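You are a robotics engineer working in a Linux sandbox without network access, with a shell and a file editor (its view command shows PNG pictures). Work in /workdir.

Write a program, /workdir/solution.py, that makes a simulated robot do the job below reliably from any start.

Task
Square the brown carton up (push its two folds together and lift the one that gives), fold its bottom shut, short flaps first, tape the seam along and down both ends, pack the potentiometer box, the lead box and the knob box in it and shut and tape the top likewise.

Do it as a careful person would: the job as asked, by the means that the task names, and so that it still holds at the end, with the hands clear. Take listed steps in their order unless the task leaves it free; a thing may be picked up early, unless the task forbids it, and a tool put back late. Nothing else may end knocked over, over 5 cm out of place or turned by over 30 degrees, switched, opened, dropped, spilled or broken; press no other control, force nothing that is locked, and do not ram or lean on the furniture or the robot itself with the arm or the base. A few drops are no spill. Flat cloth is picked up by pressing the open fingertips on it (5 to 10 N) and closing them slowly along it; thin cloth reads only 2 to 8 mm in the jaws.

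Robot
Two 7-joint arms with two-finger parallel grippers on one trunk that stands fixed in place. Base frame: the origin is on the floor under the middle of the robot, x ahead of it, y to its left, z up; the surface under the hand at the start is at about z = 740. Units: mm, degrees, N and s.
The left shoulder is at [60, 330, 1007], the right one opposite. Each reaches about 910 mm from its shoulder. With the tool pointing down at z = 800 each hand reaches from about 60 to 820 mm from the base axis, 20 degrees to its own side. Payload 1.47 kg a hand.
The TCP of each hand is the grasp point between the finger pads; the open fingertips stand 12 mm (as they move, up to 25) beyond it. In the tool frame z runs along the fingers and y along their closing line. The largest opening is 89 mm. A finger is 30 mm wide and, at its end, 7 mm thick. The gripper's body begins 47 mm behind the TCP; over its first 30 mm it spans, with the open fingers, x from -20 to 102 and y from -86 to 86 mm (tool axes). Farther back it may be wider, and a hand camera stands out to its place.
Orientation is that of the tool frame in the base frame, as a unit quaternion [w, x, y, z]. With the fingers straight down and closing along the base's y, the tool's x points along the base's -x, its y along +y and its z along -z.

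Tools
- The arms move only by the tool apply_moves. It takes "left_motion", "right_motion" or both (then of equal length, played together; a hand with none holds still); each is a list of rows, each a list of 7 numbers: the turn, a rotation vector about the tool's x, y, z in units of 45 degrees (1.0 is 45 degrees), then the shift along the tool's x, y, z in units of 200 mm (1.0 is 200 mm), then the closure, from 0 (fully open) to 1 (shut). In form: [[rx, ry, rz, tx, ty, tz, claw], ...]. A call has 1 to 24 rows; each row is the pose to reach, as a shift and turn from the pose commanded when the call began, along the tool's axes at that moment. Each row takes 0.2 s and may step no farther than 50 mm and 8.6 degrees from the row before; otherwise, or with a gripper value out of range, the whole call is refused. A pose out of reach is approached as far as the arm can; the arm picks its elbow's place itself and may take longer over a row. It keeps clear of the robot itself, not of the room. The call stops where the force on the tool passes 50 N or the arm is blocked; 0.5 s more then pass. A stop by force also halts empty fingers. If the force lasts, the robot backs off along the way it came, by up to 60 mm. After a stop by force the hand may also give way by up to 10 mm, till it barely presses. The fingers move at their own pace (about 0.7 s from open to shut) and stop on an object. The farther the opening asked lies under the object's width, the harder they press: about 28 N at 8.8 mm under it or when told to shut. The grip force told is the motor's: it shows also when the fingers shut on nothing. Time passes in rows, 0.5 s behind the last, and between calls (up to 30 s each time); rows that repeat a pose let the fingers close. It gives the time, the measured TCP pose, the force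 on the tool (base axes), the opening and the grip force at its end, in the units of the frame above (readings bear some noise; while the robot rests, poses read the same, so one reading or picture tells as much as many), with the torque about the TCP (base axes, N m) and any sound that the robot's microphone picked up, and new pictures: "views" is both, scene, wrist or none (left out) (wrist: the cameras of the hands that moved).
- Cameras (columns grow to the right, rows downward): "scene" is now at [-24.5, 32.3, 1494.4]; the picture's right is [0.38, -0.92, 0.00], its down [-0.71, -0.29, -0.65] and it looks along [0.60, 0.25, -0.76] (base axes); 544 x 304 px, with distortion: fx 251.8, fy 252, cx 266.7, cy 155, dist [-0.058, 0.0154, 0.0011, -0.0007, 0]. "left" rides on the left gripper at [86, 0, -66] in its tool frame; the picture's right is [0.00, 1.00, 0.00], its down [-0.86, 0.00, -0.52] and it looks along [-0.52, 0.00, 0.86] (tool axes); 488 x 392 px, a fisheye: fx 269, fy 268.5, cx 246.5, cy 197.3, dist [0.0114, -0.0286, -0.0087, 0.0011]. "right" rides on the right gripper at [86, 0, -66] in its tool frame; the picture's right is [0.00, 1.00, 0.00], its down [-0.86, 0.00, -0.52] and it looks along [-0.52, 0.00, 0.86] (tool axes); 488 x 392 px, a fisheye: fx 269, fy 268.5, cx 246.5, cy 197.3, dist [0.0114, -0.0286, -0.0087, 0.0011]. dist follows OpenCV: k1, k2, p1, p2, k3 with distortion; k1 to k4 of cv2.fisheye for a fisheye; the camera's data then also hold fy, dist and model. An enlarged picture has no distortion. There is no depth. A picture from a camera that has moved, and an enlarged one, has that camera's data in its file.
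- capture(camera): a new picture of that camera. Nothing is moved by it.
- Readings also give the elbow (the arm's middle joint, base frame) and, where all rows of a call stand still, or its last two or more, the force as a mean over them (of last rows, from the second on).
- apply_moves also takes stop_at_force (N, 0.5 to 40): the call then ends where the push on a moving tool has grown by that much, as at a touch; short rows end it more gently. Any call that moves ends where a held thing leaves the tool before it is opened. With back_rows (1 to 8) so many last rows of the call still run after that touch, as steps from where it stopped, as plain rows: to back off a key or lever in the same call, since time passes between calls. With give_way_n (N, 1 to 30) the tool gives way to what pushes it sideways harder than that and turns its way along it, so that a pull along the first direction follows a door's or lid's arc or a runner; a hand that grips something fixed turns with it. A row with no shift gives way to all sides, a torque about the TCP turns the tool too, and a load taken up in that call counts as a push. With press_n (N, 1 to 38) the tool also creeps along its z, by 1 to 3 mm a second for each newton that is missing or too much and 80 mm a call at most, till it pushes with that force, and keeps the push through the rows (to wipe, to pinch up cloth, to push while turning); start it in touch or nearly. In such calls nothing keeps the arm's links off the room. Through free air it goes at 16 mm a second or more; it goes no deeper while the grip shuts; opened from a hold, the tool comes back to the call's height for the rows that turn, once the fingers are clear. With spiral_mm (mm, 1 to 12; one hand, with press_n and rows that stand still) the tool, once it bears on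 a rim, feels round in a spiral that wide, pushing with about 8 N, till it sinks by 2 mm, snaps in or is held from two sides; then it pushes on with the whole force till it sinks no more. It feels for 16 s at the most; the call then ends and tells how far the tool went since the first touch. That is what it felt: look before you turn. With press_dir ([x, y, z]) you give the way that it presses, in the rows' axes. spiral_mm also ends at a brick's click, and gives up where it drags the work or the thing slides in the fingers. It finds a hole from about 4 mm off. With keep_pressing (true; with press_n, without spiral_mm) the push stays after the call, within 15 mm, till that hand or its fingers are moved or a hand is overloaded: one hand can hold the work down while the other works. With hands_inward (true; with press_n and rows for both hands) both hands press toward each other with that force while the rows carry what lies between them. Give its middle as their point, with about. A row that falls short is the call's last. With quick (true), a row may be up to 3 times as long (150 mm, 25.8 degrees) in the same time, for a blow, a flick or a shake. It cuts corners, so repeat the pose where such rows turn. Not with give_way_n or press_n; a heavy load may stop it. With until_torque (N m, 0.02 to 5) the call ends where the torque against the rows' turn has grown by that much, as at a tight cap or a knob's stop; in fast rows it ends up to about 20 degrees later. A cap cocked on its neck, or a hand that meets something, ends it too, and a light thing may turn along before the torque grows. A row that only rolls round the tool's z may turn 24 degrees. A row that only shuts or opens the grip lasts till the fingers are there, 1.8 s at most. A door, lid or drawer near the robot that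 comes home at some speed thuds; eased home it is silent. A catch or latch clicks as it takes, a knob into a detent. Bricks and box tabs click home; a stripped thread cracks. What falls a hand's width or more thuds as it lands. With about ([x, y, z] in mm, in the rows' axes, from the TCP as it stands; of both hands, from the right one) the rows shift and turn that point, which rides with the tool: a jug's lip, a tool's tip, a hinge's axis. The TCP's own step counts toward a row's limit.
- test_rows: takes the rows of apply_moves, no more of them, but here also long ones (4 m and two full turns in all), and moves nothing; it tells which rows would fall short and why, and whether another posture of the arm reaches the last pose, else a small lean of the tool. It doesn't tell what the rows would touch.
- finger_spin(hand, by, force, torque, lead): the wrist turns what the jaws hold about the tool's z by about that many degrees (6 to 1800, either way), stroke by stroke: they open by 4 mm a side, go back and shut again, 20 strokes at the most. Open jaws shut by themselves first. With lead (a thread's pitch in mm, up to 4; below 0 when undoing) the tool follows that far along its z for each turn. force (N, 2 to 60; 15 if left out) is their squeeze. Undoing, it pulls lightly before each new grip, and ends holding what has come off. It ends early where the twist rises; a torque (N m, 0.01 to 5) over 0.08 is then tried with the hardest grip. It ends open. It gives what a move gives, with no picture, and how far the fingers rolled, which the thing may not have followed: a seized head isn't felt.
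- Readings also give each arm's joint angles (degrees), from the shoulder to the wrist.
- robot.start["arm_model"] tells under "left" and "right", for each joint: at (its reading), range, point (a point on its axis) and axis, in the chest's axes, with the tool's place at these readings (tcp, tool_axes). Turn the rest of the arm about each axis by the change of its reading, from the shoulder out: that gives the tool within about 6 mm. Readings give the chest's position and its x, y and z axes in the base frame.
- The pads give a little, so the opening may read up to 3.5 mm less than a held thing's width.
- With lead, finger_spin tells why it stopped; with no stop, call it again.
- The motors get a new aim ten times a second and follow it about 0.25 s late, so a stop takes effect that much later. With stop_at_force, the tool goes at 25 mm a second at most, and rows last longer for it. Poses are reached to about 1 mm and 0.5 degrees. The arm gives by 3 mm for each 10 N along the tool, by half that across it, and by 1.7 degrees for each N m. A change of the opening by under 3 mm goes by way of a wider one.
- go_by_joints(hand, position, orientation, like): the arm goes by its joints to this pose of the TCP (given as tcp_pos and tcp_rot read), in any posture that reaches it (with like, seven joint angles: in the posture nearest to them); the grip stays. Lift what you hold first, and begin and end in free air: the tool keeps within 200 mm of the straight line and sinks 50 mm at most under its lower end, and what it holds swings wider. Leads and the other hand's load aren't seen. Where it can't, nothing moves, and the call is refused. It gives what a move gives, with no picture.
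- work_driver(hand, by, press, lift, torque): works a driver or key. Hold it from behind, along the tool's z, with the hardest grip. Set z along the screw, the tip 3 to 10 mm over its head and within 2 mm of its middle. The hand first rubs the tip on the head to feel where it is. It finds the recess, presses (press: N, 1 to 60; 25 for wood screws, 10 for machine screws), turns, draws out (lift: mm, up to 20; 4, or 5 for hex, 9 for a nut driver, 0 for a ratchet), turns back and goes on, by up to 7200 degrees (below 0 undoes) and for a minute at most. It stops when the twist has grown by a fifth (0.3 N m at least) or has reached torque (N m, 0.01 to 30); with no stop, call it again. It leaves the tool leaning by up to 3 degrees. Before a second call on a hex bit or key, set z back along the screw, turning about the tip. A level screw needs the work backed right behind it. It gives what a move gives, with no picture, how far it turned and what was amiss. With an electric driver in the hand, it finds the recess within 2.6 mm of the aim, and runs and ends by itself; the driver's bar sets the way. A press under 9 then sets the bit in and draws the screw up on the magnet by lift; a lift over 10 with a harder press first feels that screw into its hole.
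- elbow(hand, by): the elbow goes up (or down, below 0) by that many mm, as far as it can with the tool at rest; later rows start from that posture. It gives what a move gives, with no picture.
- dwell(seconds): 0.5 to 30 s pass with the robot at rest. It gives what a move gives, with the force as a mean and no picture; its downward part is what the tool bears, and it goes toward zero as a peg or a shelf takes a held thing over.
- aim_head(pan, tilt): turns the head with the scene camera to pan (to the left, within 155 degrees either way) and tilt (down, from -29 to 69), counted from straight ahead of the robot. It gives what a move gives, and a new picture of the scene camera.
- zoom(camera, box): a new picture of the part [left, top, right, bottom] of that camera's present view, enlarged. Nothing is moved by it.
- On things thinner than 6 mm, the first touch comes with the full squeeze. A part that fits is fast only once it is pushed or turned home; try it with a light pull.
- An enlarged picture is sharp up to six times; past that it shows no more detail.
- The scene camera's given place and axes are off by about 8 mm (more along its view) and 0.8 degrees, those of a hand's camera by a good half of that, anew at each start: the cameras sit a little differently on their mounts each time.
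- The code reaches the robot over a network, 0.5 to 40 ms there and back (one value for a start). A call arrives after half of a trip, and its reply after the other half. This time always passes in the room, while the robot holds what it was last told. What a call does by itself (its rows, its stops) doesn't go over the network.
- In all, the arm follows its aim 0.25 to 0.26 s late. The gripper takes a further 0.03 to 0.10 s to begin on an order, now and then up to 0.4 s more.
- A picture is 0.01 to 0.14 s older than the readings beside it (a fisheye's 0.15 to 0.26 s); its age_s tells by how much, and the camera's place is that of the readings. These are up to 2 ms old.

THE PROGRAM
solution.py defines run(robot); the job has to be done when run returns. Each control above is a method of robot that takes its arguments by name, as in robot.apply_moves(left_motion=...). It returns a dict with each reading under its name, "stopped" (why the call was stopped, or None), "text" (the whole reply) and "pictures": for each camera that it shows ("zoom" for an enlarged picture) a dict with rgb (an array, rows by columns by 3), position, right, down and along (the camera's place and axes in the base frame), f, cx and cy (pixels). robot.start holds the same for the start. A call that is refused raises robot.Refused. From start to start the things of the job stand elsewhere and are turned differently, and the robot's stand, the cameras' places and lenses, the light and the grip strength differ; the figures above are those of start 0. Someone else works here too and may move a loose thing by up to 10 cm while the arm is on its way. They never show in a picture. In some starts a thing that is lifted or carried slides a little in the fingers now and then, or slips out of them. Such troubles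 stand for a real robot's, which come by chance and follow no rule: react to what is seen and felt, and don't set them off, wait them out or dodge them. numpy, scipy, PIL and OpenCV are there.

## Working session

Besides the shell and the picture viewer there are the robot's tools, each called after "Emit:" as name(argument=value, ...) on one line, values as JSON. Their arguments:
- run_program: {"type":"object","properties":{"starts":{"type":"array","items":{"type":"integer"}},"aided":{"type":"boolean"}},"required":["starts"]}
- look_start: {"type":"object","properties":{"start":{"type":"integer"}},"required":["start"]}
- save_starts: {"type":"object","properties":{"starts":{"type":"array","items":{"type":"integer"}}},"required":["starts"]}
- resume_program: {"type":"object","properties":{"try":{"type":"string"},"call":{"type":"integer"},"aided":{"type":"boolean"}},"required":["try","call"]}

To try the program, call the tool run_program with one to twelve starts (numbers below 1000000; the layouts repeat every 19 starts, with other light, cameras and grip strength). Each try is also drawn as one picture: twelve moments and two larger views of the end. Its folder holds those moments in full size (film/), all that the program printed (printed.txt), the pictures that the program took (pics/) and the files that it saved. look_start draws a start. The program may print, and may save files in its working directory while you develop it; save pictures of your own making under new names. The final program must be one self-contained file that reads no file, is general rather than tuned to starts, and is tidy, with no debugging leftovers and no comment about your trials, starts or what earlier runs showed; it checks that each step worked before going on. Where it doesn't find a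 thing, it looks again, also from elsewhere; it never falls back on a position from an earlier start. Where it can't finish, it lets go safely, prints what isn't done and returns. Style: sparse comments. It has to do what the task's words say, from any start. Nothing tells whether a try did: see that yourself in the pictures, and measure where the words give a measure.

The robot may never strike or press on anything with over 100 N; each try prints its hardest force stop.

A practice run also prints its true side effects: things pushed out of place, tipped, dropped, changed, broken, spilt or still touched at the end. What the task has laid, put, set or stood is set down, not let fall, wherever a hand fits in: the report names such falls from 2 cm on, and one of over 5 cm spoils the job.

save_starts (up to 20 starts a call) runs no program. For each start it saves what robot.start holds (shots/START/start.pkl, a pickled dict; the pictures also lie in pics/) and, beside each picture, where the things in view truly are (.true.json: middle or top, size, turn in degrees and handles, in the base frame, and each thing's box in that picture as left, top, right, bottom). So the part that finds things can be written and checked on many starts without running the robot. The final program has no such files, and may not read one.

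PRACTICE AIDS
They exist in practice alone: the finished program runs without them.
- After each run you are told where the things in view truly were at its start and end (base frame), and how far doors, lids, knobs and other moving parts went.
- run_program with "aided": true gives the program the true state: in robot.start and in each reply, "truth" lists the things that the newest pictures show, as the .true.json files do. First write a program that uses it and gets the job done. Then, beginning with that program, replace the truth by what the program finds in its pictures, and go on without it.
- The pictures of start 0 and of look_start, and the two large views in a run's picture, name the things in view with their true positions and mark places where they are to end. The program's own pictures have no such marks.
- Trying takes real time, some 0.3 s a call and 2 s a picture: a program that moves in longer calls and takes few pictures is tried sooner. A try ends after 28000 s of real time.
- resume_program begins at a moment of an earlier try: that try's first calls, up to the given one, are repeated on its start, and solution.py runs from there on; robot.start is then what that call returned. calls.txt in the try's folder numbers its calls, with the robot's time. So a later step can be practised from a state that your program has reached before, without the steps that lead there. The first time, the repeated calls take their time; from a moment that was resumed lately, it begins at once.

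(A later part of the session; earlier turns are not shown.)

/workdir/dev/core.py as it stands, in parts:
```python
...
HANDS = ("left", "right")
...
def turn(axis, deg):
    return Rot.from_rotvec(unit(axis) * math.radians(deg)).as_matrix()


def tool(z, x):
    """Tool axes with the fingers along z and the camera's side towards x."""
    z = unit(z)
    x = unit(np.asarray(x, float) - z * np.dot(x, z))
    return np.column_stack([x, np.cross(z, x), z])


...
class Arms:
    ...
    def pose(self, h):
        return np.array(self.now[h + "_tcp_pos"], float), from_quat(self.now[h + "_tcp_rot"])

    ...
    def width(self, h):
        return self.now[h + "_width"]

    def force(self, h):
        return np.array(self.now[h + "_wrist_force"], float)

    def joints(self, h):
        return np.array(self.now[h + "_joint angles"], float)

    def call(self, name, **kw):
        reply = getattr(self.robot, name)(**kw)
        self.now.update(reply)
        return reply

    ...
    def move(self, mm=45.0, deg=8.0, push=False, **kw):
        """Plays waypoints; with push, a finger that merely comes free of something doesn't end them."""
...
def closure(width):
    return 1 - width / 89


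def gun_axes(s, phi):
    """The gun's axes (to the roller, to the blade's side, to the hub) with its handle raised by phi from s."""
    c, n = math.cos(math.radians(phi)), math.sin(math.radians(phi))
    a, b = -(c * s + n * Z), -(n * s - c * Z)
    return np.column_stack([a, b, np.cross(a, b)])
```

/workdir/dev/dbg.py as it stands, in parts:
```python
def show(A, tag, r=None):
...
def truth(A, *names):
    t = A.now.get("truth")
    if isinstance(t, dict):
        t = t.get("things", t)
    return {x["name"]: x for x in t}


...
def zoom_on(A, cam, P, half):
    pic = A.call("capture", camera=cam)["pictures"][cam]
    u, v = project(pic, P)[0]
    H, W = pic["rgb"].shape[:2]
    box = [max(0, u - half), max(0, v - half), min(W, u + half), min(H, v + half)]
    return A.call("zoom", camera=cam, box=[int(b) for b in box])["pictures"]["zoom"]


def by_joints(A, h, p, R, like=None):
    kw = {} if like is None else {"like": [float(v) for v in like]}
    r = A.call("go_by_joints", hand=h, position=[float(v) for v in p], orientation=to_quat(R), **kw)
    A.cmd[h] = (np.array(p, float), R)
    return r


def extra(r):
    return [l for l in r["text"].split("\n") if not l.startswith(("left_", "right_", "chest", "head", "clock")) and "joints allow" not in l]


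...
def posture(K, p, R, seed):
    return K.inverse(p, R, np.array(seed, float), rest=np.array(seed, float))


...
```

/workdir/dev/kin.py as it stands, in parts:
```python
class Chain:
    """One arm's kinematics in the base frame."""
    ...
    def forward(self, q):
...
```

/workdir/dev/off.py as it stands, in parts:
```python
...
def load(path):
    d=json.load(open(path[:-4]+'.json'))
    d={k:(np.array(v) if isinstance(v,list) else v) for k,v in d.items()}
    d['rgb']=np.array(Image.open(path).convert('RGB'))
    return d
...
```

View /tmp/m.png

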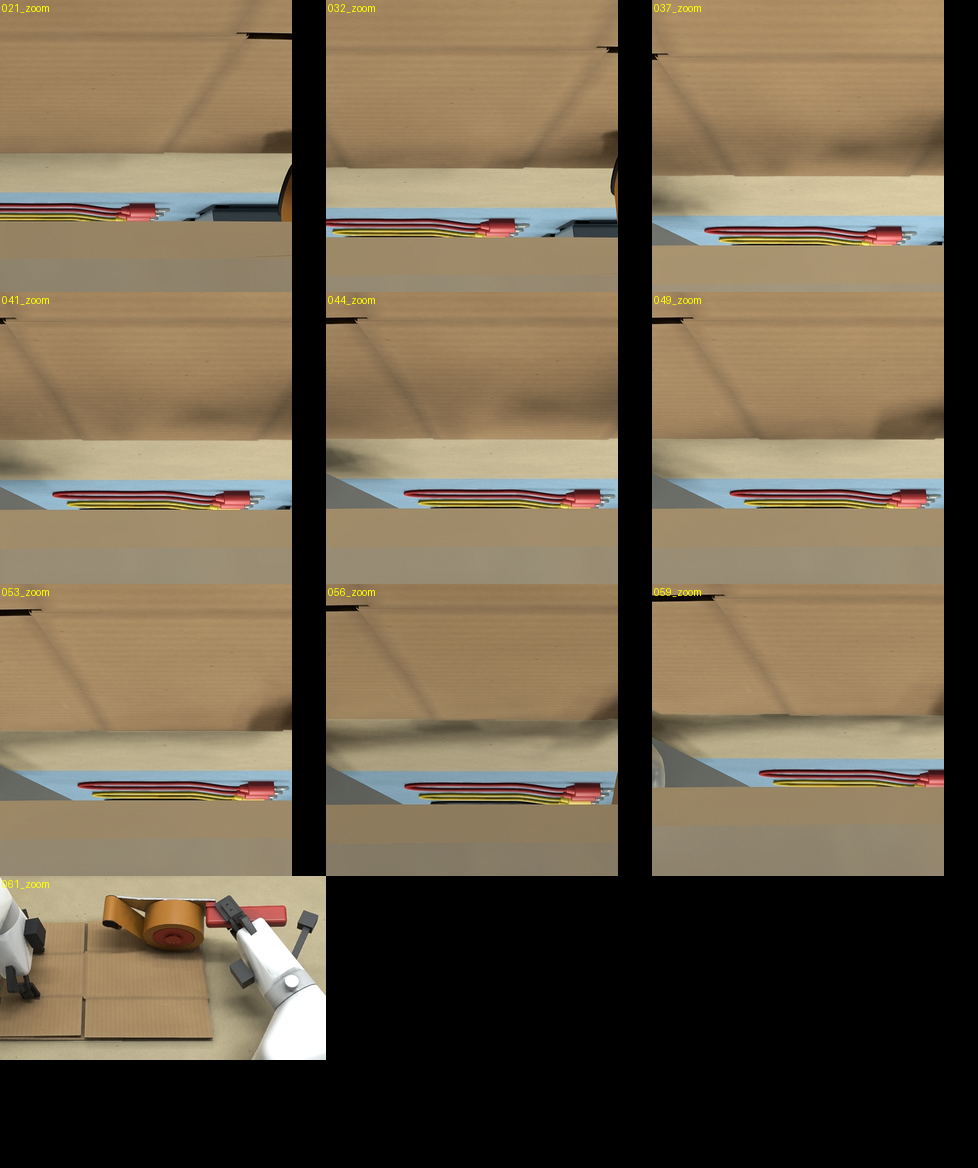

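View /workdir/runs/015_start17/film.png

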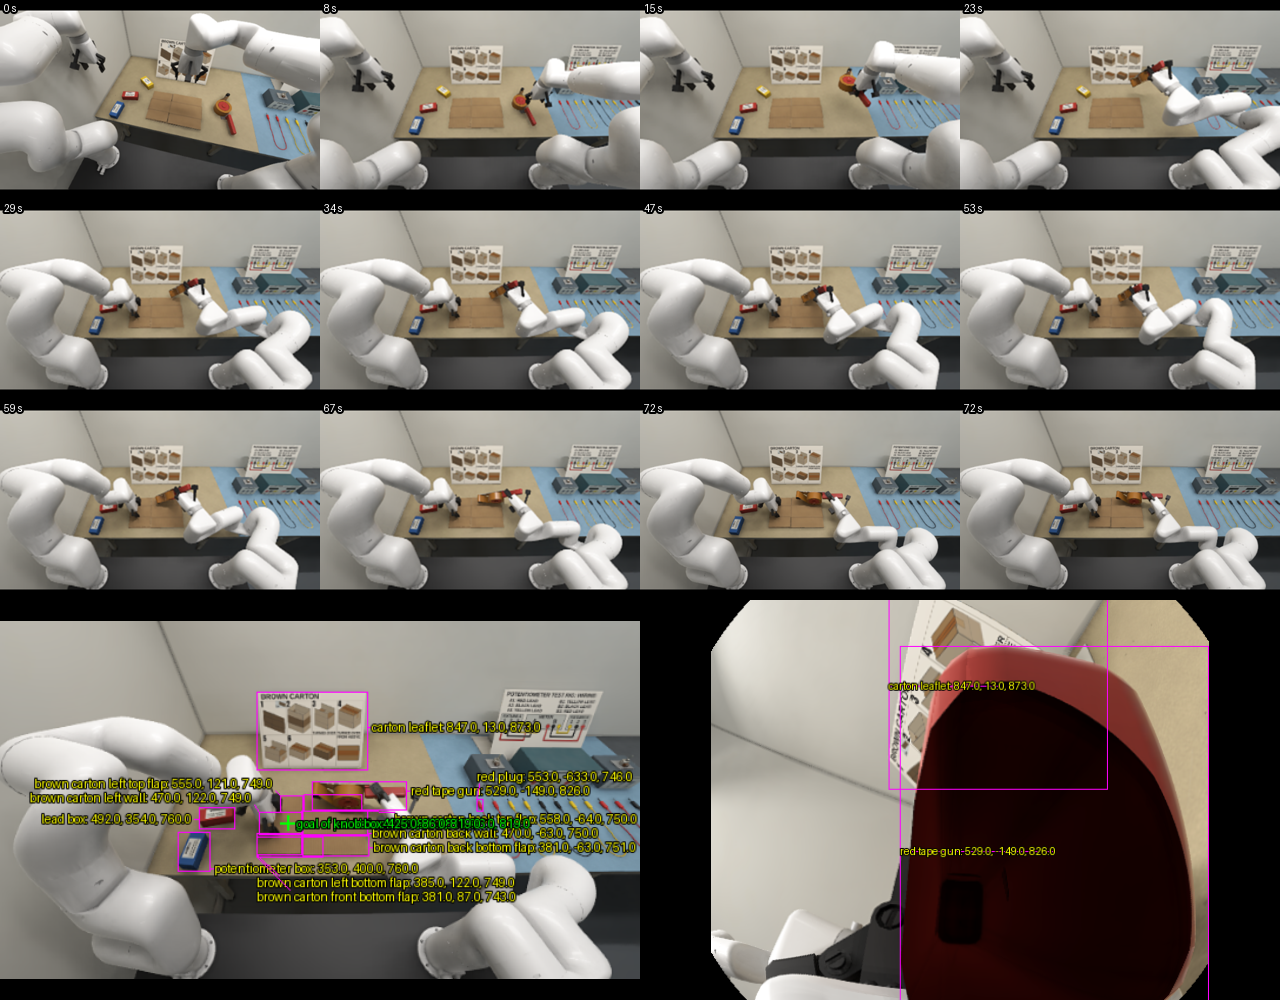

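```bash
cd /workdir; ls runs/015_start17/film runs/014_start17/pics; cat runs/014_start17/printed.txt; cat runs/014_start17/calls.txt | cut -c1-200; sed -n '/^def run/,$p' runs/014_start17/solution.py; cat dev/mont.py
```

```text
runs/014_start17/pics:
000_left.json
000_left.png
000_right.json
000_right.png
000_scene.json
000_scene.png
001_scene.json
001_scene.png
016_scene.json
016_scene.png
017_zoom.json
017_zoom.png

runs/015_start17/film:
00_0s.png
01_8s.png
02_15s.png
03_23s.png
04_29s.png
05_34s.png
06_47s.png
07_53s.png
08_59s.png
09_67s.png
10_72s.png
11_72s.png
[-35. -11.  31. 140.   8.  50. 161.] 0.062450186987577753
[-32.7 -11.1  29.2 140.4   7.4  49.5 161.1]
grip t=11.4 | l p=[391.6, 456.4, 1081.8] e=[0.1, 0.0, 0.0]/0.0 F=[-0.3, 0.1, 0.3] w=88.9 | r p=[447.6, -349.1, 773.6] e=[-0.9, 0.7, 0.6]/0.3 F=[-0.2, 0.2, 1.0] w=22.1
27.7 []
lift t=16.3 | l p=[391.6, 456.3, 1081.8] e=[0.1, -0.1, 0.0]/0.0 F=[-0.5, 0.1, 0.3] w=88.9 | r p=[449.1, -349.9, 972.3] e=[0.6, -0.1, -0.7]/0.2 F=[0.1, 0.5, -4.3] w=22.1
[-0.13, 0.33, 0.01] [-33.6 -17.6  28.  131.9   9.1  64.2 159.2]
[  4.  -1.   3. 161. -21. -72.   7.] 0.14317153394731275
[111.5 -76.5 -74.1 162.2  15.7 -67.8 -80.9]
there t=22.5 | l p=[391.6, 456.4, 1081.8] e=[0.1, 0.0, 0.0]/0.0 F=[-0.3, 0.4, 0.8] w=88.9 | r p=[512.0, -182.2, 1078.3] e=[0.1, 0.4, -0.4]/0.4 F=[-0.1, 0.2, -3.3] w=22.1
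[0.03, 0.2, -0.01]
left t=27.1 | l p=[469.3, 140.9, 764.4] e=[0.0, 0.0, 0.0]/0.0 F=[-0.9, 1.5, 2.7] w=89.0 | r p=[512.1, -182.7, 1078.5] e=[0.2, -0.1, -0.2]/0.4 F=[0.6, 0.0, -3.3] w=22.1 STOP stopped in row 1 (left hand): the force on the tool changed by as much as was asked; the commanded pose now lies on the row's line, as far along as the tool got
1 1.2 s aim_head
2 7.8 s go_by_joints
3 10.1 s apply_moves
4 11.4 s apply_moves
5 14.8 s apply_moves
6 16.3 s dwell
7 22.5 s go_by_joints
8 24.4 s go_by_joints
9 25.5 s apply_moves
10 27.1 s apply_moves
11 29.0 s apply_moves
12 29.0 s capture
13 29.0 s zoom
def run(robot):
    A = Arms(robot)
    K = {h: Chain(robot.start, h) for h in HANDS}
    A.call("aim_head", pan=0, tilt=52)
    G = np.array([497., -324, 769]); Rg = turn(Z, 10)
    roller = G + Rg @ np.array([141.8, -51.5, 0])
    tp, tR = np.array([-194., 34.5, 4]), tool(-Z, -X)
    def hand(p, R):
        return p + R @ tp, R @ tR
    p, R = hand(roller, Rg)
    q, e = posture(K["right"], p + 120 * Z, R, [-30, 10, 40, 110, 0, 60, 160]); print(q.round(), e)
    by_joints(A, "right", p + 120 * Z, R, q); print(A.joints("right"))
    A.move(right=[(p + 40 * Z, R, closure(60)), (p,)], mm=15)
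    r = A.move(right=[(p, R, 1)] * 2); show(A, "grip", r); print(A.now["right_gripper_force"], extra(r))
    r = A.move(right=[(p + 30 * Z,), (p + 200 * Z,)], mm=15); r = A.call("dwell", seconds=1); show(A, "lift", r); print(A.now["right_wrist_torque"], A.joints("right"))
    s = unit([-0.5, 1, 0])
    P = np.array([500., -150, 752.7 + 12])
    p, R = hand(P + 120 * Z, gun_axes(s, 90))
    q, e = posture(K["right"], p, R, [0, -10, 0, 140, 40, -30, -30]); print(q.round(), e)
    r = by_joints(A, "right", p, R, q); print(A.joints("right")); show(A, "there", r); print(A.now["right_wrist_torque"])
    RL = turn(X, -15) @ tool(-Z, Y)
    pl = np.array([468., 140, 775])
    q, e = posture(K["left"], pl + 120 * Z, RL, [0, 10, 0, 110, 0, 60, 90])
    by_joints(A, "left", pl + 120 * Z, RL, q)
    A.move(left=[(pl,)]); r = A.move(left=[(pl - 25 * Z,)], stop_at_force=15); show(A, "left", r)
    r = A.move(right=[hand(P + 10 * Z, gun_axes(s, 90))]); zoom_on(A, "scene", P, 40)
import sys
from PIL import Image, ImageDraw
import os
def main(out, cols, files, scale=1.0):
    ims=[Image.open(f).convert('RGB') for f in files]
    if scale!=1: ims=[i.resize((int(i.width*scale),int(i.height*scale)),Image.LANCZOS) for i in ims]
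    W=max(i.width for i in ims);H=max(i.height for i in ims)
    rows=(len(ims)+cols-1)//cols
    im=Image.new('RGB',(W*cols,H*rows))
    d=ImageDraw.Draw(im)
    for k,i in enumerate(ims):
        im.paste(i,((k%cols)*W,(k//cols)*H))
        d.text(((k%cols)*W+2,(k//cols)*H+2),os.path.basename(files[k])[:-4],fill=(255,255,0))
    im.save(out)
if __name__=='__main__':
    main('/tmp/m.png',int(sys.argv[1]),sys.argv[3:],float(sys.argv[2]))
```

View /workdir/runs/015_start17/pics/061_zoom.png

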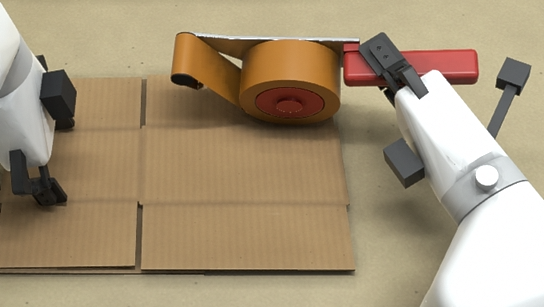

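View /workdir/runs/015_start17/pics/031_left.png

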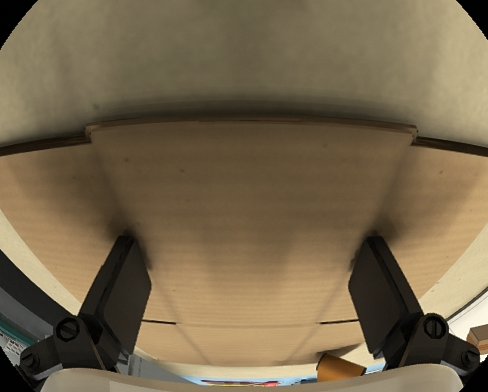

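```bash
cd /workdir; ls runs/014_start17/film; python3 - <<'E'
from PIL import Image
import glob
fs=sorted(glob.glob('runs/014_start17/film/*.png'))
ims=[Image.open(f).convert('RGB') for f in fs]
print(ims[0].size)
W,H=ims[0].size
out=Image.new('RGB',(4*400,3*300))
for k,i in enumerate(ims):
    c=i.crop((int(W*0.45),int(H*0.2),int(W*0.85),int(H*0.2)+int(W*0.3))).resize((400,300),Image.LANCZOS)
    out.paste(c,((k%4)*400,(k//4)*300))
out.save('/tmp/m.png')
E
```

```text
00_0s.png
01_1s.png
02_1s.png
03_8s.png
04_15s.png
05_15s.png
06_23s.png
07_23s.png
08_29s.png
09_29s.png
10_29s.png
11_29s.png
(640, 400)
```

View /tmp/m.png

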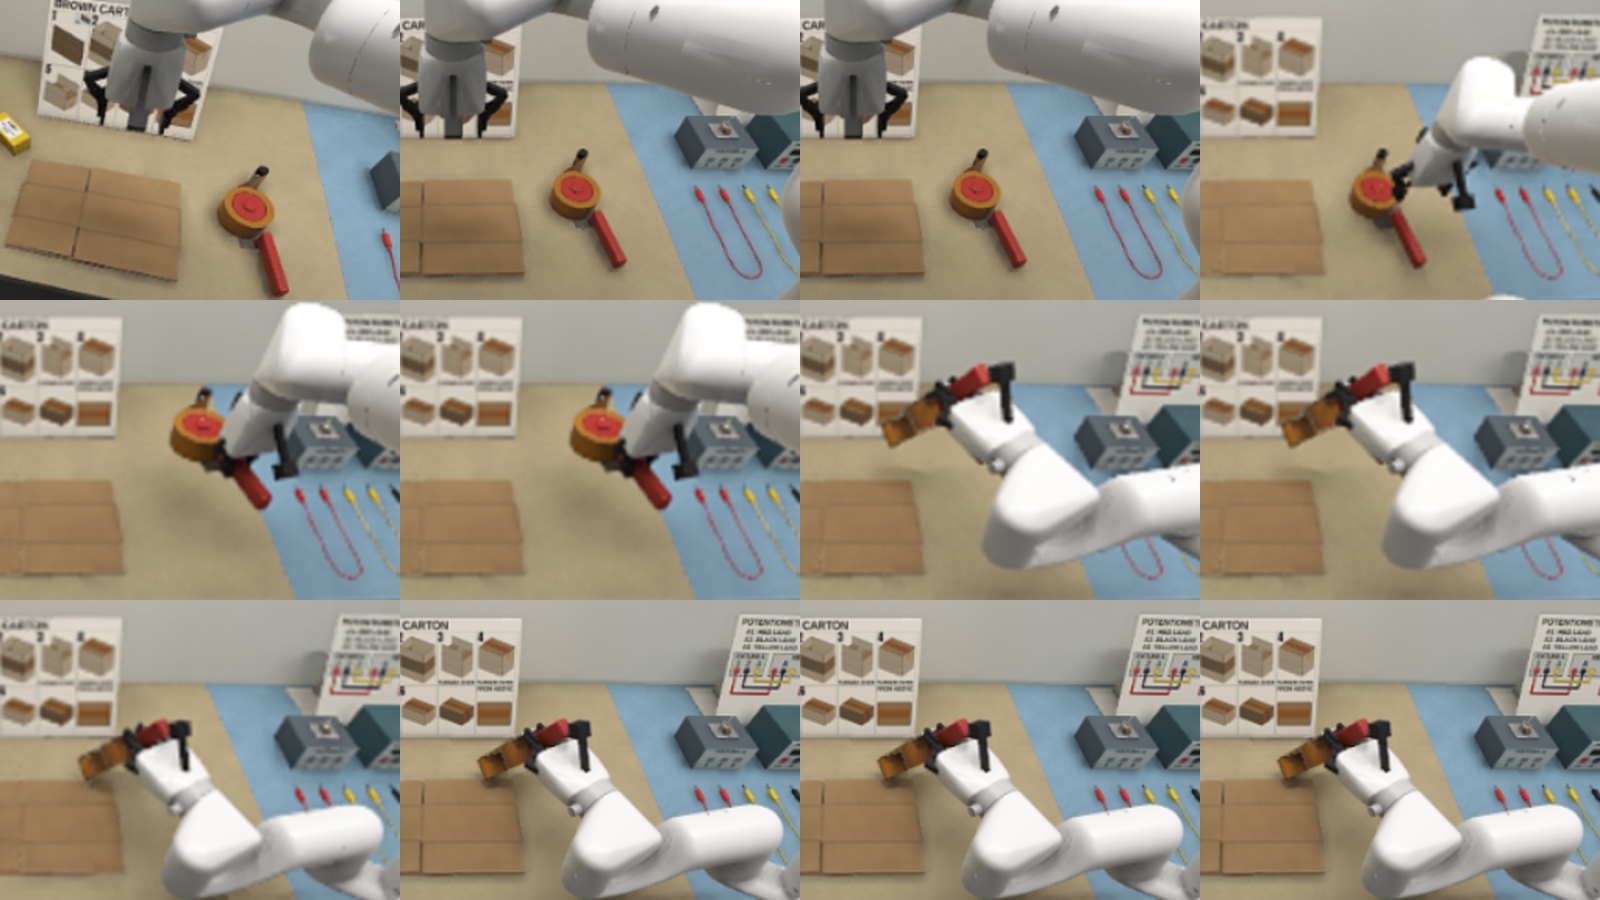

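View /workdir/runs/014_start17/pics/017_zoom.png

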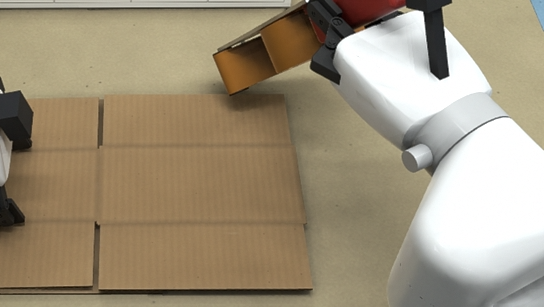

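```bash
cd /workdir
cat dev/off.py | head -40; python3 - <<'E'
import json,glob,pickle
t=json.load(open(glob.glob('/workdir/shots/17/pics/*scene.true.json')[0]))
t=t if isinstance(t,list) else t.get('things',t)
for x in t:
    if 'gun' in x['name'] or 'top flap' in x['name'] or x['name']=='brown carton' or 'knob' in x['name']: print(x)
s=pickle.load(open('/workdir/shots/17/start.pkl','rb'))
print(s['arm_model']['right'])
E
```

```text
exec(open('/workdir/dev/core.py').read()); exec(open('/workdir/dev/kin.py').read()); exec(open('/workdir/dev/dbg.py').read())
import json,glob,pickle
from PIL import Image
def load(path):
    d=json.load(open(path[:-4]+'.json'))
    d={k:(np.array(v) if isinstance(v,list) else v) for k,v in d.items()}
    d['rgb']=np.array(Image.open(path).convert('RGB'))
    return d
def ortho(pic,o,a,b,ra,rb,s):
    us=np.arange(ra[0],ra[1],1/s); vs=np.arange(rb[1],rb[0],-1/s)
    P=o+us[None,:,None]*a+vs[:,None,None]*b
    uv=project(pic,P.reshape(-1,3)).reshape(len(vs),len(us),2).astype(np.float32)
    im=cv2.remap(pic['rgb'],uv[...,0],uv[...,1],cv2.INTER_CUBIC)
    return im
def grid(im,ra,rb,s,step=10):
    im=im.copy(); g=im.copy()
    for u in range(int(np.ceil(ra[0]/step))*step,int(ra[1]),step):
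        x=int((u-ra[0])*s); cv2.line(g,(x,0),(x,im.shape[0]),(0,255,255),1)
        if u%(2*step)==0: cv2.putText(im,str(u),(x,12),0,0.4,(0,0,255),1);cv2.putText(g,str(u),(x,12),0,0.4,(0,0,255),1)
    for v in range(int(np.ceil(rb[0]/step))*step,int(rb[1]),step):
        y=int((rb[1]-v)*s); cv2.line(g,(0,y),(im.shape[1],y),(0,255,255),1)
        if v%(2*step)==0: cv2.putText(im,str(v),(0,y),0,0.4,(0,0,255),1);cv2.putText(g,str(v),(0,y),0,0.4,(0,0,255),1)
    return cv2.addWeighted(im,0.75,g,0.25,0)
def ray(pic,u,v):
    return unit(pic['along']+pic['right']*(u-pic['cx'])/pic['f']+pic['down']*(v-pic['cy'])/pic['f'])
def tri(obs):
    Am=np.zeros((3,3));bb=np.zeros(3)
    for pic,u,v in obs:
        d=ray(pic,u,v);M=np.eye(3)-np.outer(d,d);Am+=M;bb+=M@pic['position']
    return np.linalg.solve(Am,bb)
{'name': 'brown carton', 'centre': [468.0, 87.0, 742.0], 'size': [220.0, 101.0, 4.0], 'yaw': -90.0, 'tilt': 0, 'foot_top_z': [740.0, 743.0]}
{'name': 'knob box', 'centre': [649.0, 271.0, 760.0], 'size': [115.0, 52.0, 40.0], 'yaw': 50.0, 'tilt': 0, 'foot_top_z': [740.0, 780.0], 'box': [238, 111, 262, 135]}
{'name': 'brown carton back top flap', 'centre': [557.0, -62.0, 751.0], 'handles': [[587.0, -62.0, 751.0]], 'moves': 'turns', 'axis': [0.0, 1.0, 0.0], 'pivot': [519.0, -62.0, 751.0], 'now': 0.0, 'shut_open': [90.0, 0.0], 'box': [293, 141, 343, 164]}
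{'name': 'brown carton front top flap', 'centre': [557.0, 87.0, 742.0], 'handles': [[587.0, 87.0, 742.0]], 'moves': 'turns', 'axis': [0.0, -1.0, 0.0], 'pivot': [519.0, 87.0, 742.0], 'now': 0.0, 'shut_open': [90.0, 0.0]}
{'name': 'brown carton left top flap', 'centre': [553.0, 123.0, 748.0], 'handles': [[583.0, 123.0, 748.0]], 'moves': 'turns', 'axis': [0.0, 1.0, -0.03], 'pivot': [515.0, 123.0, 748.0], 'now': 0.0, 'shut_open': [90.0, 0.0], 'box': [259, 137, 294, 155]}
{'name': 'red tape gun', 'centre': [497.0, -324.0, 769.0], 'size': [307.0, 125.0, 58.0], 'yaw': 10.0, 'tilt': 0, 'foot_top_z': [740.0, 798.0], 'handles': [[408.0, -357.0, 769.0]], 'box': [362, 140, 402, 212]}
{'at': [25.64, 6.86, 13.65, 95.82, -1.66, 77.52, -140.45], 'range': [[-175.0, 175.0], [-116.0, 118.0], [-175.0, 175.0], [-3.0, 181.0], [-175.0, 175.0], [-95.0, 178.0], [-175.0, 175.0]], 'point': [[60.0, -330.0, 0.0], [60.0, -330.0, 0.0], [91.5, -314.9, 290.9], [131.8, -281.8, 284.8], [404.0, -59.9, 286.4], [404.0, -59.9, 286.4], [462.6, -11.5, 189.4]], 'axis': [[0.0, 0.0, 1.0], [-0.4327, 0.9015, 0.0], [0.1076, 0.0517, 0.9928], [-0.6317, 0.7747, 0.0282], [0.7529, 0.6217, -0.2161], [-0.6367, 0.7711, -0.0001], [0.0001, 0.0, -1.0]], 'slides': [False, False, False, False, False, False, False], 'tcp': [462.7, -11.5, 39.6], 'tool_axes': [[-1.0, -0.0001, -0.0001], [-0.0001, 1.0, 0.0], [0.0001, 0.0, -1.0]]}
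```

```bash
cd /workdir; cat > /tmp/a.py <<'E'
exec(open('/workdir/dev/off.py').read())
s=pickle.load(open('/workdir/shots/17/start.pkl','rb'))
K=Chain(s,'right')
for n in range(19):
    T={}
    for f in glob.glob(f'/workdir/shots/{n}/pics/*.true.json'):
        t=json.load(open(f)); t=t if isinstance(t,list) else t.get('things',t)
        for x in t: T[x['name']]=x
    st=pickle.load(open(f'/workdir/shots/{n}/start.pkl','rb'))
    g=T.get('red tape gun'); c=T.get('brown carton')
    if not g: print(n,'no gun'); continue
    Rg=turn(Z,g['yaw']); a=Rg[:,0]
    out=''
    for lean in (45,):
        z=np.sin(np.radians(lean))*a-np.cos(np.radians(lean))*Z
        R=tool(z,a); p=np.array(g['centre'])+Rg@[-55,-17,0]-6*z
        q,e=posture(K,p,R,[0,-20,0,150,0,10,0])
        _,_,pts,_=K.forward(q)
        out+=f' q={q.round()} e={e:.1f} wrist={pts[4].round()} elbow={pts[3].round()}'
    print(n,g['centre'][:2],g['yaw'],c and (c['centre'][:2],c['yaw']),out, st['chest position'])
E
python3 /tmp/a.py
```

```text
0 [521.0, -255.0] 25.0 ([515.0, 99.0], -76.0)  q=[ 108.  -49. -115.  164.   11.  -42.  -65.] e=0.4 wrist=[ 267. -316.  926.] elbow=[ 179. -538. 1183.] [-0.0, -0.2, 1006.9]
1 [547.0, -374.0] 10.0 None  q=[-26.  28.  -1. 157. -35. -49.  -3.] e=0.1 wrist=[ 266. -437.  894.] elbow=[ 224. -411. 1242.] [0.1, -0.0, 1007.0]
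2 no gun
3 [447.0, -374.0] 10.0 ([418.0, 37.0], -90.0)  q=[  78.  -49. -115.  177.    4.  -46.  -70.] e=0.5 wrist=[ 189. -365.  930.] elbow=[  58. -571. 1181.] [-0.3, 0.1, 1007.0]
4 [509.0, -178.0] -2.0 ([427.0, 153.0], -94.0)  q=[-83. -48. 116. 164.  -8. -41.  64.] e=0.4 wrist=[ 249. -254.  925.] elbow=[  80.  -94. 1187.] [0.1, 0.1, 1007.0]
5 [487.0, -413.0] 10.0 None  q=[  78.  -47. -115.  168.    2.  -36.  -67.] e=0.4 wrist=[ 227. -405.  927.] elbow=[  58. -564. 1191.] [-0.0, -0.1, 1007.0]
6 no gun
7 no gun
8 [505.0, -340.0] -9.0 ([392.0, 52.0], -72.0)  q=[  5.  27.  -1. 169.  11. -61.   5.] e=0.2 wrist=[ 218. -318.  894.] elbow=[ 238. -315. 1245.] [0.1, 0.2, 1007.1]
9 [591.0, -337.0] 24.0 ([593.0, 0.0], -87.0)  q=[ 103.  -47. -120.  150.    3.  -24.  -63.] e=0.3 wrist=[ 335. -395.  924.] elbow=[ 158. -546. 1187.] [-0.1, 0.2, 1006.9]
10 [647.0, -374.0] 10.0 ([618.0, 37.0], -90.0)  q=[-27.  33.   7. 139. -33. -37.   1.] e=0.1 wrist=[ 367. -442.  894.] elbow=[ 245. -418. 1223.] [-0.1, -0.1, 1007.0]
11 [571.0, -369.0] 0.0 None  q=[-12.  28.  -1. 157. -13. -50.  -1.] e=0.1 wrist=[ 284. -385.  894.] elbow=[ 238. -370. 1242.] [-0.1, 0.0, 1006.9]
12 [537.0, -296.0] 36.0 ([571.0, 145.0], -91.0)  q=[  94.  -47. -118.  156.   -9.  -17.  -65.] e=0.3 wrist=[ 299. -405.  926.] elbow=[ 124. -556. 1189.] [-0.1, 0.1, 1007.0]
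13 [429.0, -372.0] 22.0 ([524.0, 53.0], -126.0)  q=[  60.  -46. -112.  176.   -9.  -22.  -76.] e=0.4 wrist=[ 179. -412.  935.] elbow=[ -10. -547. 1198.] [-0.1, 0.1, 1006.9]
14 no gun
15 [527.0, -421.0] 20.0 ([442.0, -21.0], -106.0)  q=[  79.  -47. -118.  157.   -9.  -18.  -65.] e=0.3 wrist=[ 268. -460.  925.] elbow=[  63. -564. 1191.] [0.1, 0.1, 1006.8]
16 no gun
17 [497.0, -324.0] 10.0 ([468.0, 87.0], -90.0)  q=[-16.  27.  -2. 168. -23. -59.  -7.] e=0.2 wrist=[ 216. -381.  895.] elbow=[ 230. -381. 1246.] [-0.2, -0.0, 1007.0]
18 no gun
```

```bash
cd /workdir; cat > dev/e1.py <<'E'


def gun_in_hand(A, h="right"):
    g = truth(A).get("red tape gun")
    if not g:
        return print("gun unseen")
    p, R = A.pose(h)
    c, k = R.T @ (np.array(g["centre"]) - p), R.T @ (np.array(g["handles"][0]) - p)
    print("gun in tool: centre", c.round(1), "handle", k.round(1), "angle %.1f" % math.degrees(math.atan2((c - k)[0], (c - k)[2])), "tilt", g["tilt"])


def run(robot):
    A = Arms(robot)
    K = {h: Chain(robot.start, h) for h in HANDS}
    A.call("aim_head", pan=0, tilt=52)
    G = np.array([497., -324, 769]); Rg = turn(Z, 10)
    roller = G + Rg @ np.array([141.8, -51.5, 0])
    tR = tool(X - Z, X)
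    tp = np.array([-55 - 141.8, 34.5, 0]) - 6 * tR[:, 2]
    def hand(p, R):
        return p + R @ tp, R @ tR
    p, R = hand(roller, Rg)
    q, e = posture(K["right"], p + 120 * Z, R, [-16, 27, 0, 160, -20, -50, 0]); print(q.round(), e)
    by_joints(A, "right", p + 120 * Z, R, q); print(A.joints("right"))
    r = A.move(right=[(p + 40 * Z, R, closure(60)), (p,)], mm=15); show(A, "down", r); print(extra(r))
    r = A.move(right=[(p, R, 1)] * 2, views="both"); show(A, "grip", r); print(A.now["right_gripper_force"], extra(r)); gun_in_hand(A)
    r = A.move(right=[(p + 30 * Z,), (p + 150 * Z,)], mm=15); r = A.call("dwell", seconds=1); show(A, "lift", r); print(A.now["right_wrist_torque"], A.joints("right"))
    zoom_on(A, "scene", p + 150 * Z, 60); gun_in_hand(A)
    A.call("dwell", seconds=5); A.call("capture", camera="right"); gun_in_hand(A)
    s = Y
    P = np.array([468., -150, 752.7 + 12])
    r = A.move(right=[hand(P + 150 * Z, gun_axes(s, 90))]); print(A.joints("right")); show(A, "there", r); print(A.now["right_wrist_torque"], extra(r))
    RL = turn(X, -15) @ tool(-Z, Y)
    pl = np.array([468., 160, 775])
    q, e = posture(K["left"], pl + 120 * Z, RL, [0, 10, 0, 110, 0, 60, 90])
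    by_joints(A, "left", pl + 120 * Z, RL, q)
    A.move(left=[(pl,)]); r = A.move(left=[(pl - 25 * Z,)], stop_at_force=15); show(A, "left", r)
    r = A.move(right=[hand(P + 10 * Z, gun_axes(s, 90))], views="both"); gun_in_hand(A); zoom_on(A, "scene", P, 40)
E
cat > dev/mk.sh <<'E'
#!/bin/sh
cd /workdir; cat dev/core.py dev/kin.py dev/dbg.py "$@" > solution.py; python3 -m py_compile solution.py
E
chmod +x dev/mk.sh; dev/mk.sh dev/e1.py
```

```text
(no output)
```

Emit:
run_program(starts=[17], aided=true)

```text
start 17: the program ran to its end; ended at 29 s after 17 calls; force stops 0; side effects: carton left is still touched; carton left top is still touched; picture: runs/016_start17/film.png
truly, at the start (base frame, mm): brown carton middle [468.0, 87.0, 742.0], turned -90.0 degrees; potentiometer box middle [353.0, 400.0, 760.0], turned 176.0 degrees; brown carton inside top [423.0, 87.0, 818.0], turned -90.0 degrees; lead box middle [492.0, 354.0, 760.0], turned 102.0 degrees; knob box middle [649.0, 271.0, 760.0], turned 50.0 degrees; brown carton back wall middle [468.0, -62.0, 751.0], turned to 178.0 degrees (shut 90.0, open 0.0); brown carton back bottom flap middle [379.0, -62.0, 751.0], turned to 0.0 degrees (shut 90.0, open 0.0); brown carton back top flap middle [557.0, -62.0, 751.0], turned to 0.0 degrees (shut 90.0, open 0.0); brown carton left wall middle [468.0, 123.0, 748.0], turned to 2.0 degrees (shut 90.0, open 0.0); brown carton front bottom flap middle [379.0, 87.0, 742.0], turned to 0.0 degrees (shut 90.0, open 0.0); brown carton front top flap middle [557.0, 87.0, 742.0], turned to 0.0 degrees (shut 90.0, open 0.0); brown carton left bottom flap middle [383.0, 123.0, 748.0], turned to 0.0 degrees (shut 90.0, open 0.0); brown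 carton left top flap middle [553.0, 123.0, 748.0], turned to 0.0 degrees (shut 90.0, open 0.0); red tape gun middle [497.0, -324.0, 769.0], turned 10.0 degrees; carton leaflet middle [847.0, 13.0, 873.0], turned -90.0 degrees
truly, at the end (base frame, mm): brown carton middle [468.0, 87.0, 742.0], turned -90.0 degrees; potentiometer box middle [353.0, 400.0, 760.0], turned 176.0 degrees; brown carton inside top [424.0, 87.0, 818.0], turned -90.0 degrees; lead box middle [492.0, 354.0, 760.0], turned 102.0 degrees; knob box middle [649.0, 271.0, 760.0], turned 50.0 degrees; brown carton left wall middle [469.0, 122.0, 748.0], turned to 2.0 degrees (shut 90.0, open 0.0); brown carton left top flap middle [553.0, 122.0, 748.0], turned to 0.0 degrees (shut 90.0, open 0.0); brown carton left bottom flap middle [384.0, 123.0, 748.0], turned to 0.0 degrees (shut 90.0, open 0.0); brown carton front top flap middle [557.0, 87.0, 742.0], turned to 0.1 degrees (shut 90.0, open 0.0); brown carton front bottom flap middle [380.0, 87.0, 742.0], turned to 0.1 degrees (shut 90.0, open 0.0); brown carton back wall middle [468.0, -63.0, 751.0], turned to 178.0 degrees (shut 90.0, open 0.0); brown carton back top flap middle [557.0, -63.0, 751.0], turned to 0.0 degrees (shut 90.0, open 0.0); brown carton back bottom flap middle [379.0, -62.0, 751.0], turned to 0.0 degrees (shut 90.0, open 0.0); brown carton right wall middle [468.0, -98.0, 744.0], turned to 2.0 degrees (shut 90.0, open 0.0); red tape gun middle [485.0, -338.0, 769.0], turned 10.0 degrees; brown carton right bottom flap middle [383.0, -98.0, 744.0], turned to -0.0 degrees (shut 90.0, open 0.0)
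truly, parts that move: brown carton back wall turns from 90 (shut) to 0 (open) degrees: 178 at the start, 178 to 178 on the way, 178 at the end; brown carton back bottom flap turns from 90 (shut) to 0 (open) degrees: 0 at the start, 0 to 0 on the way, 0 at the end; brown carton back top flap turns from 90 (shut) to 0 (open) degrees: 0 at the start, 0 to 0 on the way, 0 at the end; brown carton left wall turns from 90 (shut) to 0 (open) degrees: 2 at the start, 2 to 2 on the way, 2 at the end; brown carton front bottom flap turns from 90 (shut) to 0 (open) degrees: 0 at the start, 0 to 0.1 on the way, 0.1 at the end; brown carton front top flap turns from 90 (shut) to 0 (open) degrees: 0 at the start, 0 to 0.1 on the way, 0.1 at the end; brown carton left bottom flap turns from 90 (shut) to 0 (open) degrees: 0 at the start, 0 to 0 on the way, 0 at the end; brown carton left top flap turns from 90 (shut) to 0 (open) degrees: 0 at the start, 0 to 0 on the way, 0 at the end
[-17. -13. -12. 169. -61. -28.  27.] 0.3656544608147094
[-14.1 -13.2 -14.8 169.6 -61.  -27.1  26.8]
down t=7.5 | l p=[391.6, 456.4, 1081.8] e=[0.1, 0.0, 0.0]/0.0 F=[0.6, 0.3, -0.3] w=88.9 | r p=[441.0, -350.1, 773.7] e=[-0.6, 0.9, 0.5]/0.3 F=[0.5, 0.0, -0.2] w=60.0
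[]
grip t=8.8 | l p=[391.5, 456.4, 1081.8] e=[0.0, 0.0, 0.0]/0.0 F=[-0.3, 0.1, 0.3] w=88.9 | r p=[440.9, -350.3, 773.8] e=[-0.7, 0.7, 0.6]/0.3 F=[0.8, 0.1, 0.0] w=22.2
27.3 []
gun in tool: centre [ 39.  -17.4  45.8] handle [-27.    0.1 -20.2] angle 45.0 tilt 0
lift t=12.7 | l p=[391.6, 456.4, 1081.8] e=[0.1, 0.0, 0.0]/0.0 F=[-0.5, -0.9, -0.2] w=88.9 | r p=[441.3, -351.0, 887.0] e=[0.0, 0.2, -1.1]/0.2 F=[0.5, -0.2, 1.0] w=0.1
[0.02, 0.01, 0.0] [-18.9 -11.3  -9.6 170.6 -57.1 -29.7  23.2]
gun in tool: centre [-51.9  -5.1 115.3] handle [-117.7   13.2   48.9] angle 44.8 tilt 0
gun in tool: centre [-51.9  -5.1 115.3] handle [-117.8   13.2   48.9] angle 44.8 tilt 0
[ -46.9  -32.6   49.7  112.3 -153.8  -45.5   -2.5]
there t=23.1 | l p=[391.5, 456.4, 1081.9] e=[0.0, 0.0, 0.1]/0.0 F=[-0.5, -0.6, 0.6] w=88.9 | r p=[463.8, -184.8, 1115.5] e=[0.0, -0.3, -0.2]/0.4 F=[-0.5, -0.2, 0.3] w=0.1
[0.02, 0.04, 0.02] []
left t=27.9 | l p=[470.4, 159.3, 763.8] e=[0.0, 0.0, 0.0]/0.0 F=[-0.9, 1.7, 2.7] w=88.9 | r p=[463.8, -184.6, 1114.4] e=[0.0, -0.1, -1.3]/0.4 F=[-0.6, 0.3, -0.5] w=0.1 STOP stopped in row 1 (left hand): the force on the tool changed by as much as was asked; the commanded pose now lies on the row's line, as far along as the tool got
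gun in tool: centre [ 129.3 -152.6  163.1] handle [ 192.5 -186.8  100.5] angle -45.3 tilt 0
```

```bash
cd /workdir; ls runs/016_start17/pics runs/016_start17/film; cat runs/016_start17/calls.txt; python3 dev/mont.py 3 0.9 runs/016_start17/pics/00[2-9]*.png runs/016_start17/film/0[2345]*.png
```

```text
runs/016_start17/film:
00_0s.png
01_1s.png
02_8s.png
03_8s.png
04_9s.png
05_13s.png
06_18s.png
07_25s.png
08_29s.png
09_29s.png
10_29s.png
11_29s.png

runs/016_start17/pics:
000_left.json
000_left.png
000_right.json
000_right.png
000_scene.json
000_scene.png
001_scene.json
001_scene.png
005_right.json
005_right.png
005_scene.json
005_scene.png
008_scene.json
008_scene.png
009_zoom.json
009_zoom.png
012_right.json
012_right.png
018_right.json
018_right.png
018_scene.json
018_scene.png
019_scene.json
019_scene.png
020_zoom.json
020_zoom.png
1 1.2 s aim_head
2 5.2 s go_by_joints
3 7.5 s apply_moves
4 8.8 s apply_moves
5 11.2 s apply_moves
6 12.7 s dwell
7 12.7 s capture
8 12.7 s zoom
9 18.2 s dwell
10 18.2 s capture
11 23.1 s apply_moves
12 25.2 s go_by_joints
13 26.3 s apply_moves
14 27.9 s apply_moves
15 29.2 s apply_moves
16 29.3 s capture
17 29.3 s zoom
```

View /tmp/m.png

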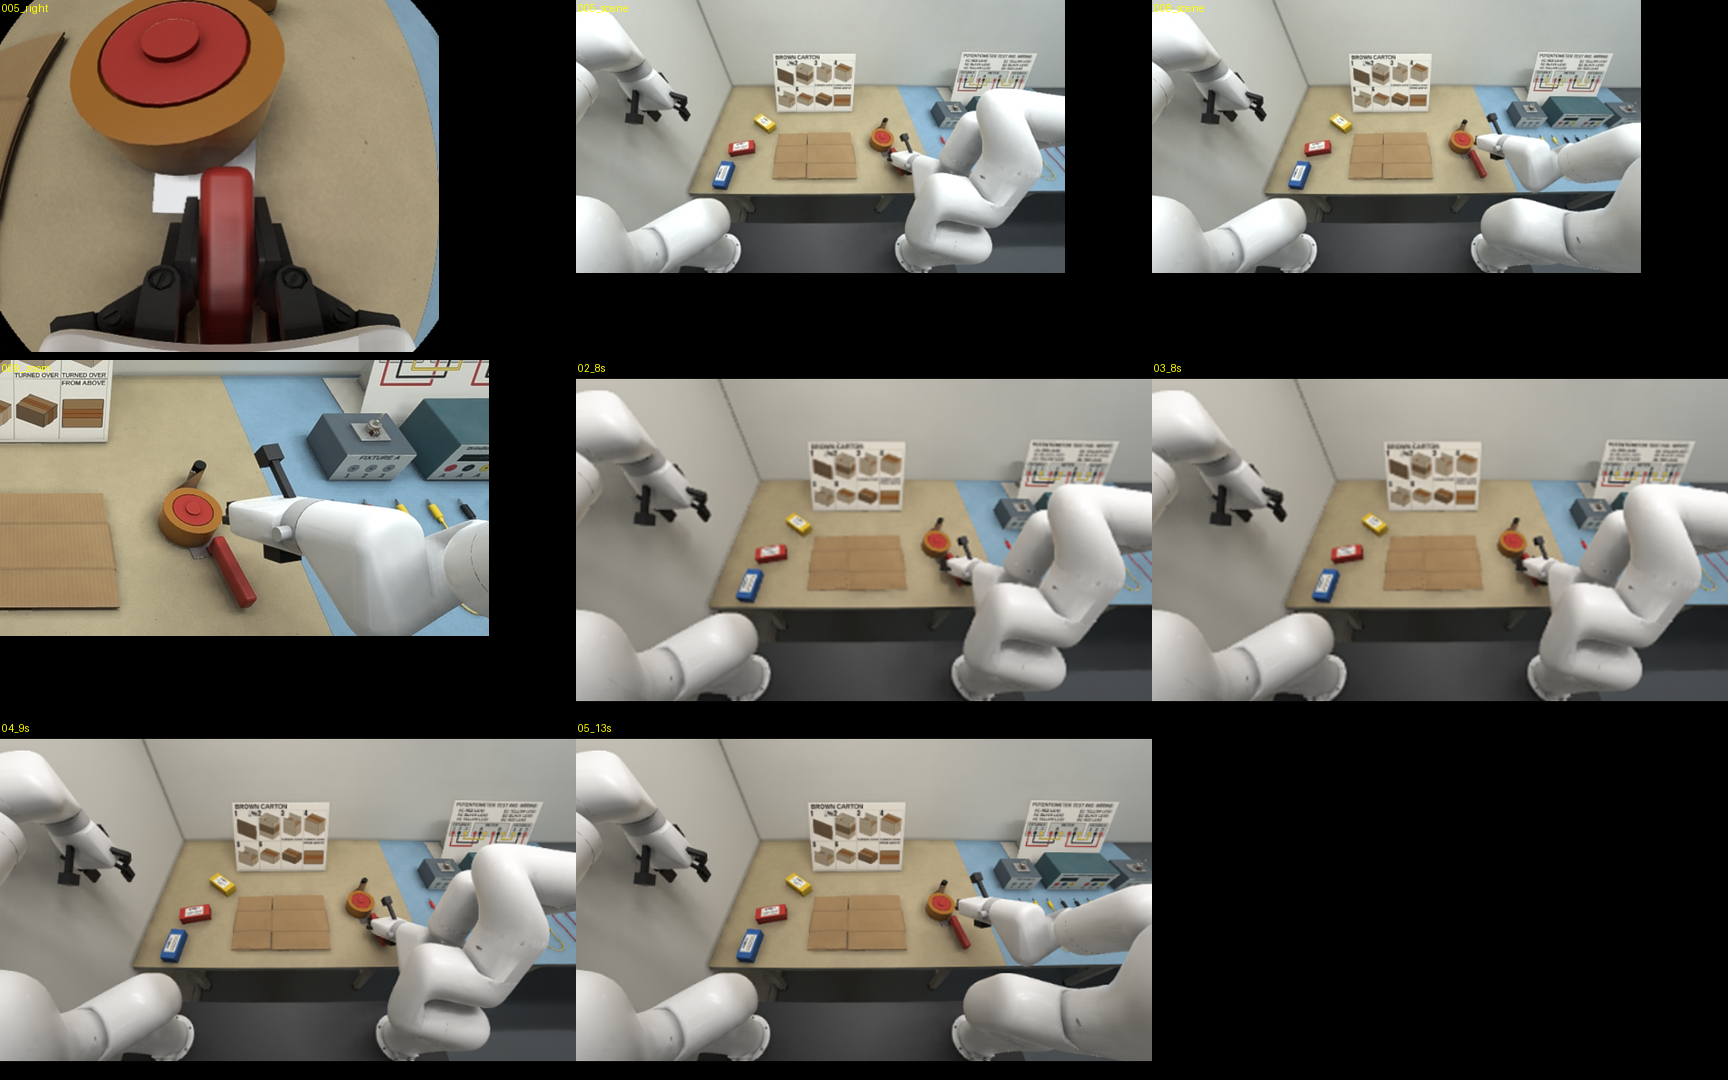

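```bash
cd /workdir; python3 - <<'E'
s=open('dev/e1.py').read()
i=s.index('    r = A.move(right=[(p + 30 * Z,), (p + 150')
s=s[:i]+'''    for z in (5, 15, 30, 50, 70, 90, 110, 130, 160):
        r = A.move(right=[(p + z * Z,)], mm=15, views="wrist"); print(z, A.width("right"), A.now["right_gripper_force"], A.force("right"), A.now["right_wrist_torque"], extra(r)); gun_in_hand(A)
    A.call("dwell", seconds=10); A.call("capture", camera="right"); gun_in_hand(A)
'''
s=s.replace('''    G = np.array([497., -324, 769]); Rg = turn(Z, 10)''','''    g = truth(A)["red tape gun"]; G = np.array(g["centre"]); Rg = turn(Z, g["yaw"])''')
open('dev/e2.py','w').write(s)
E
dev/mk.sh dev/e2.py
```

```text
(no output)
```

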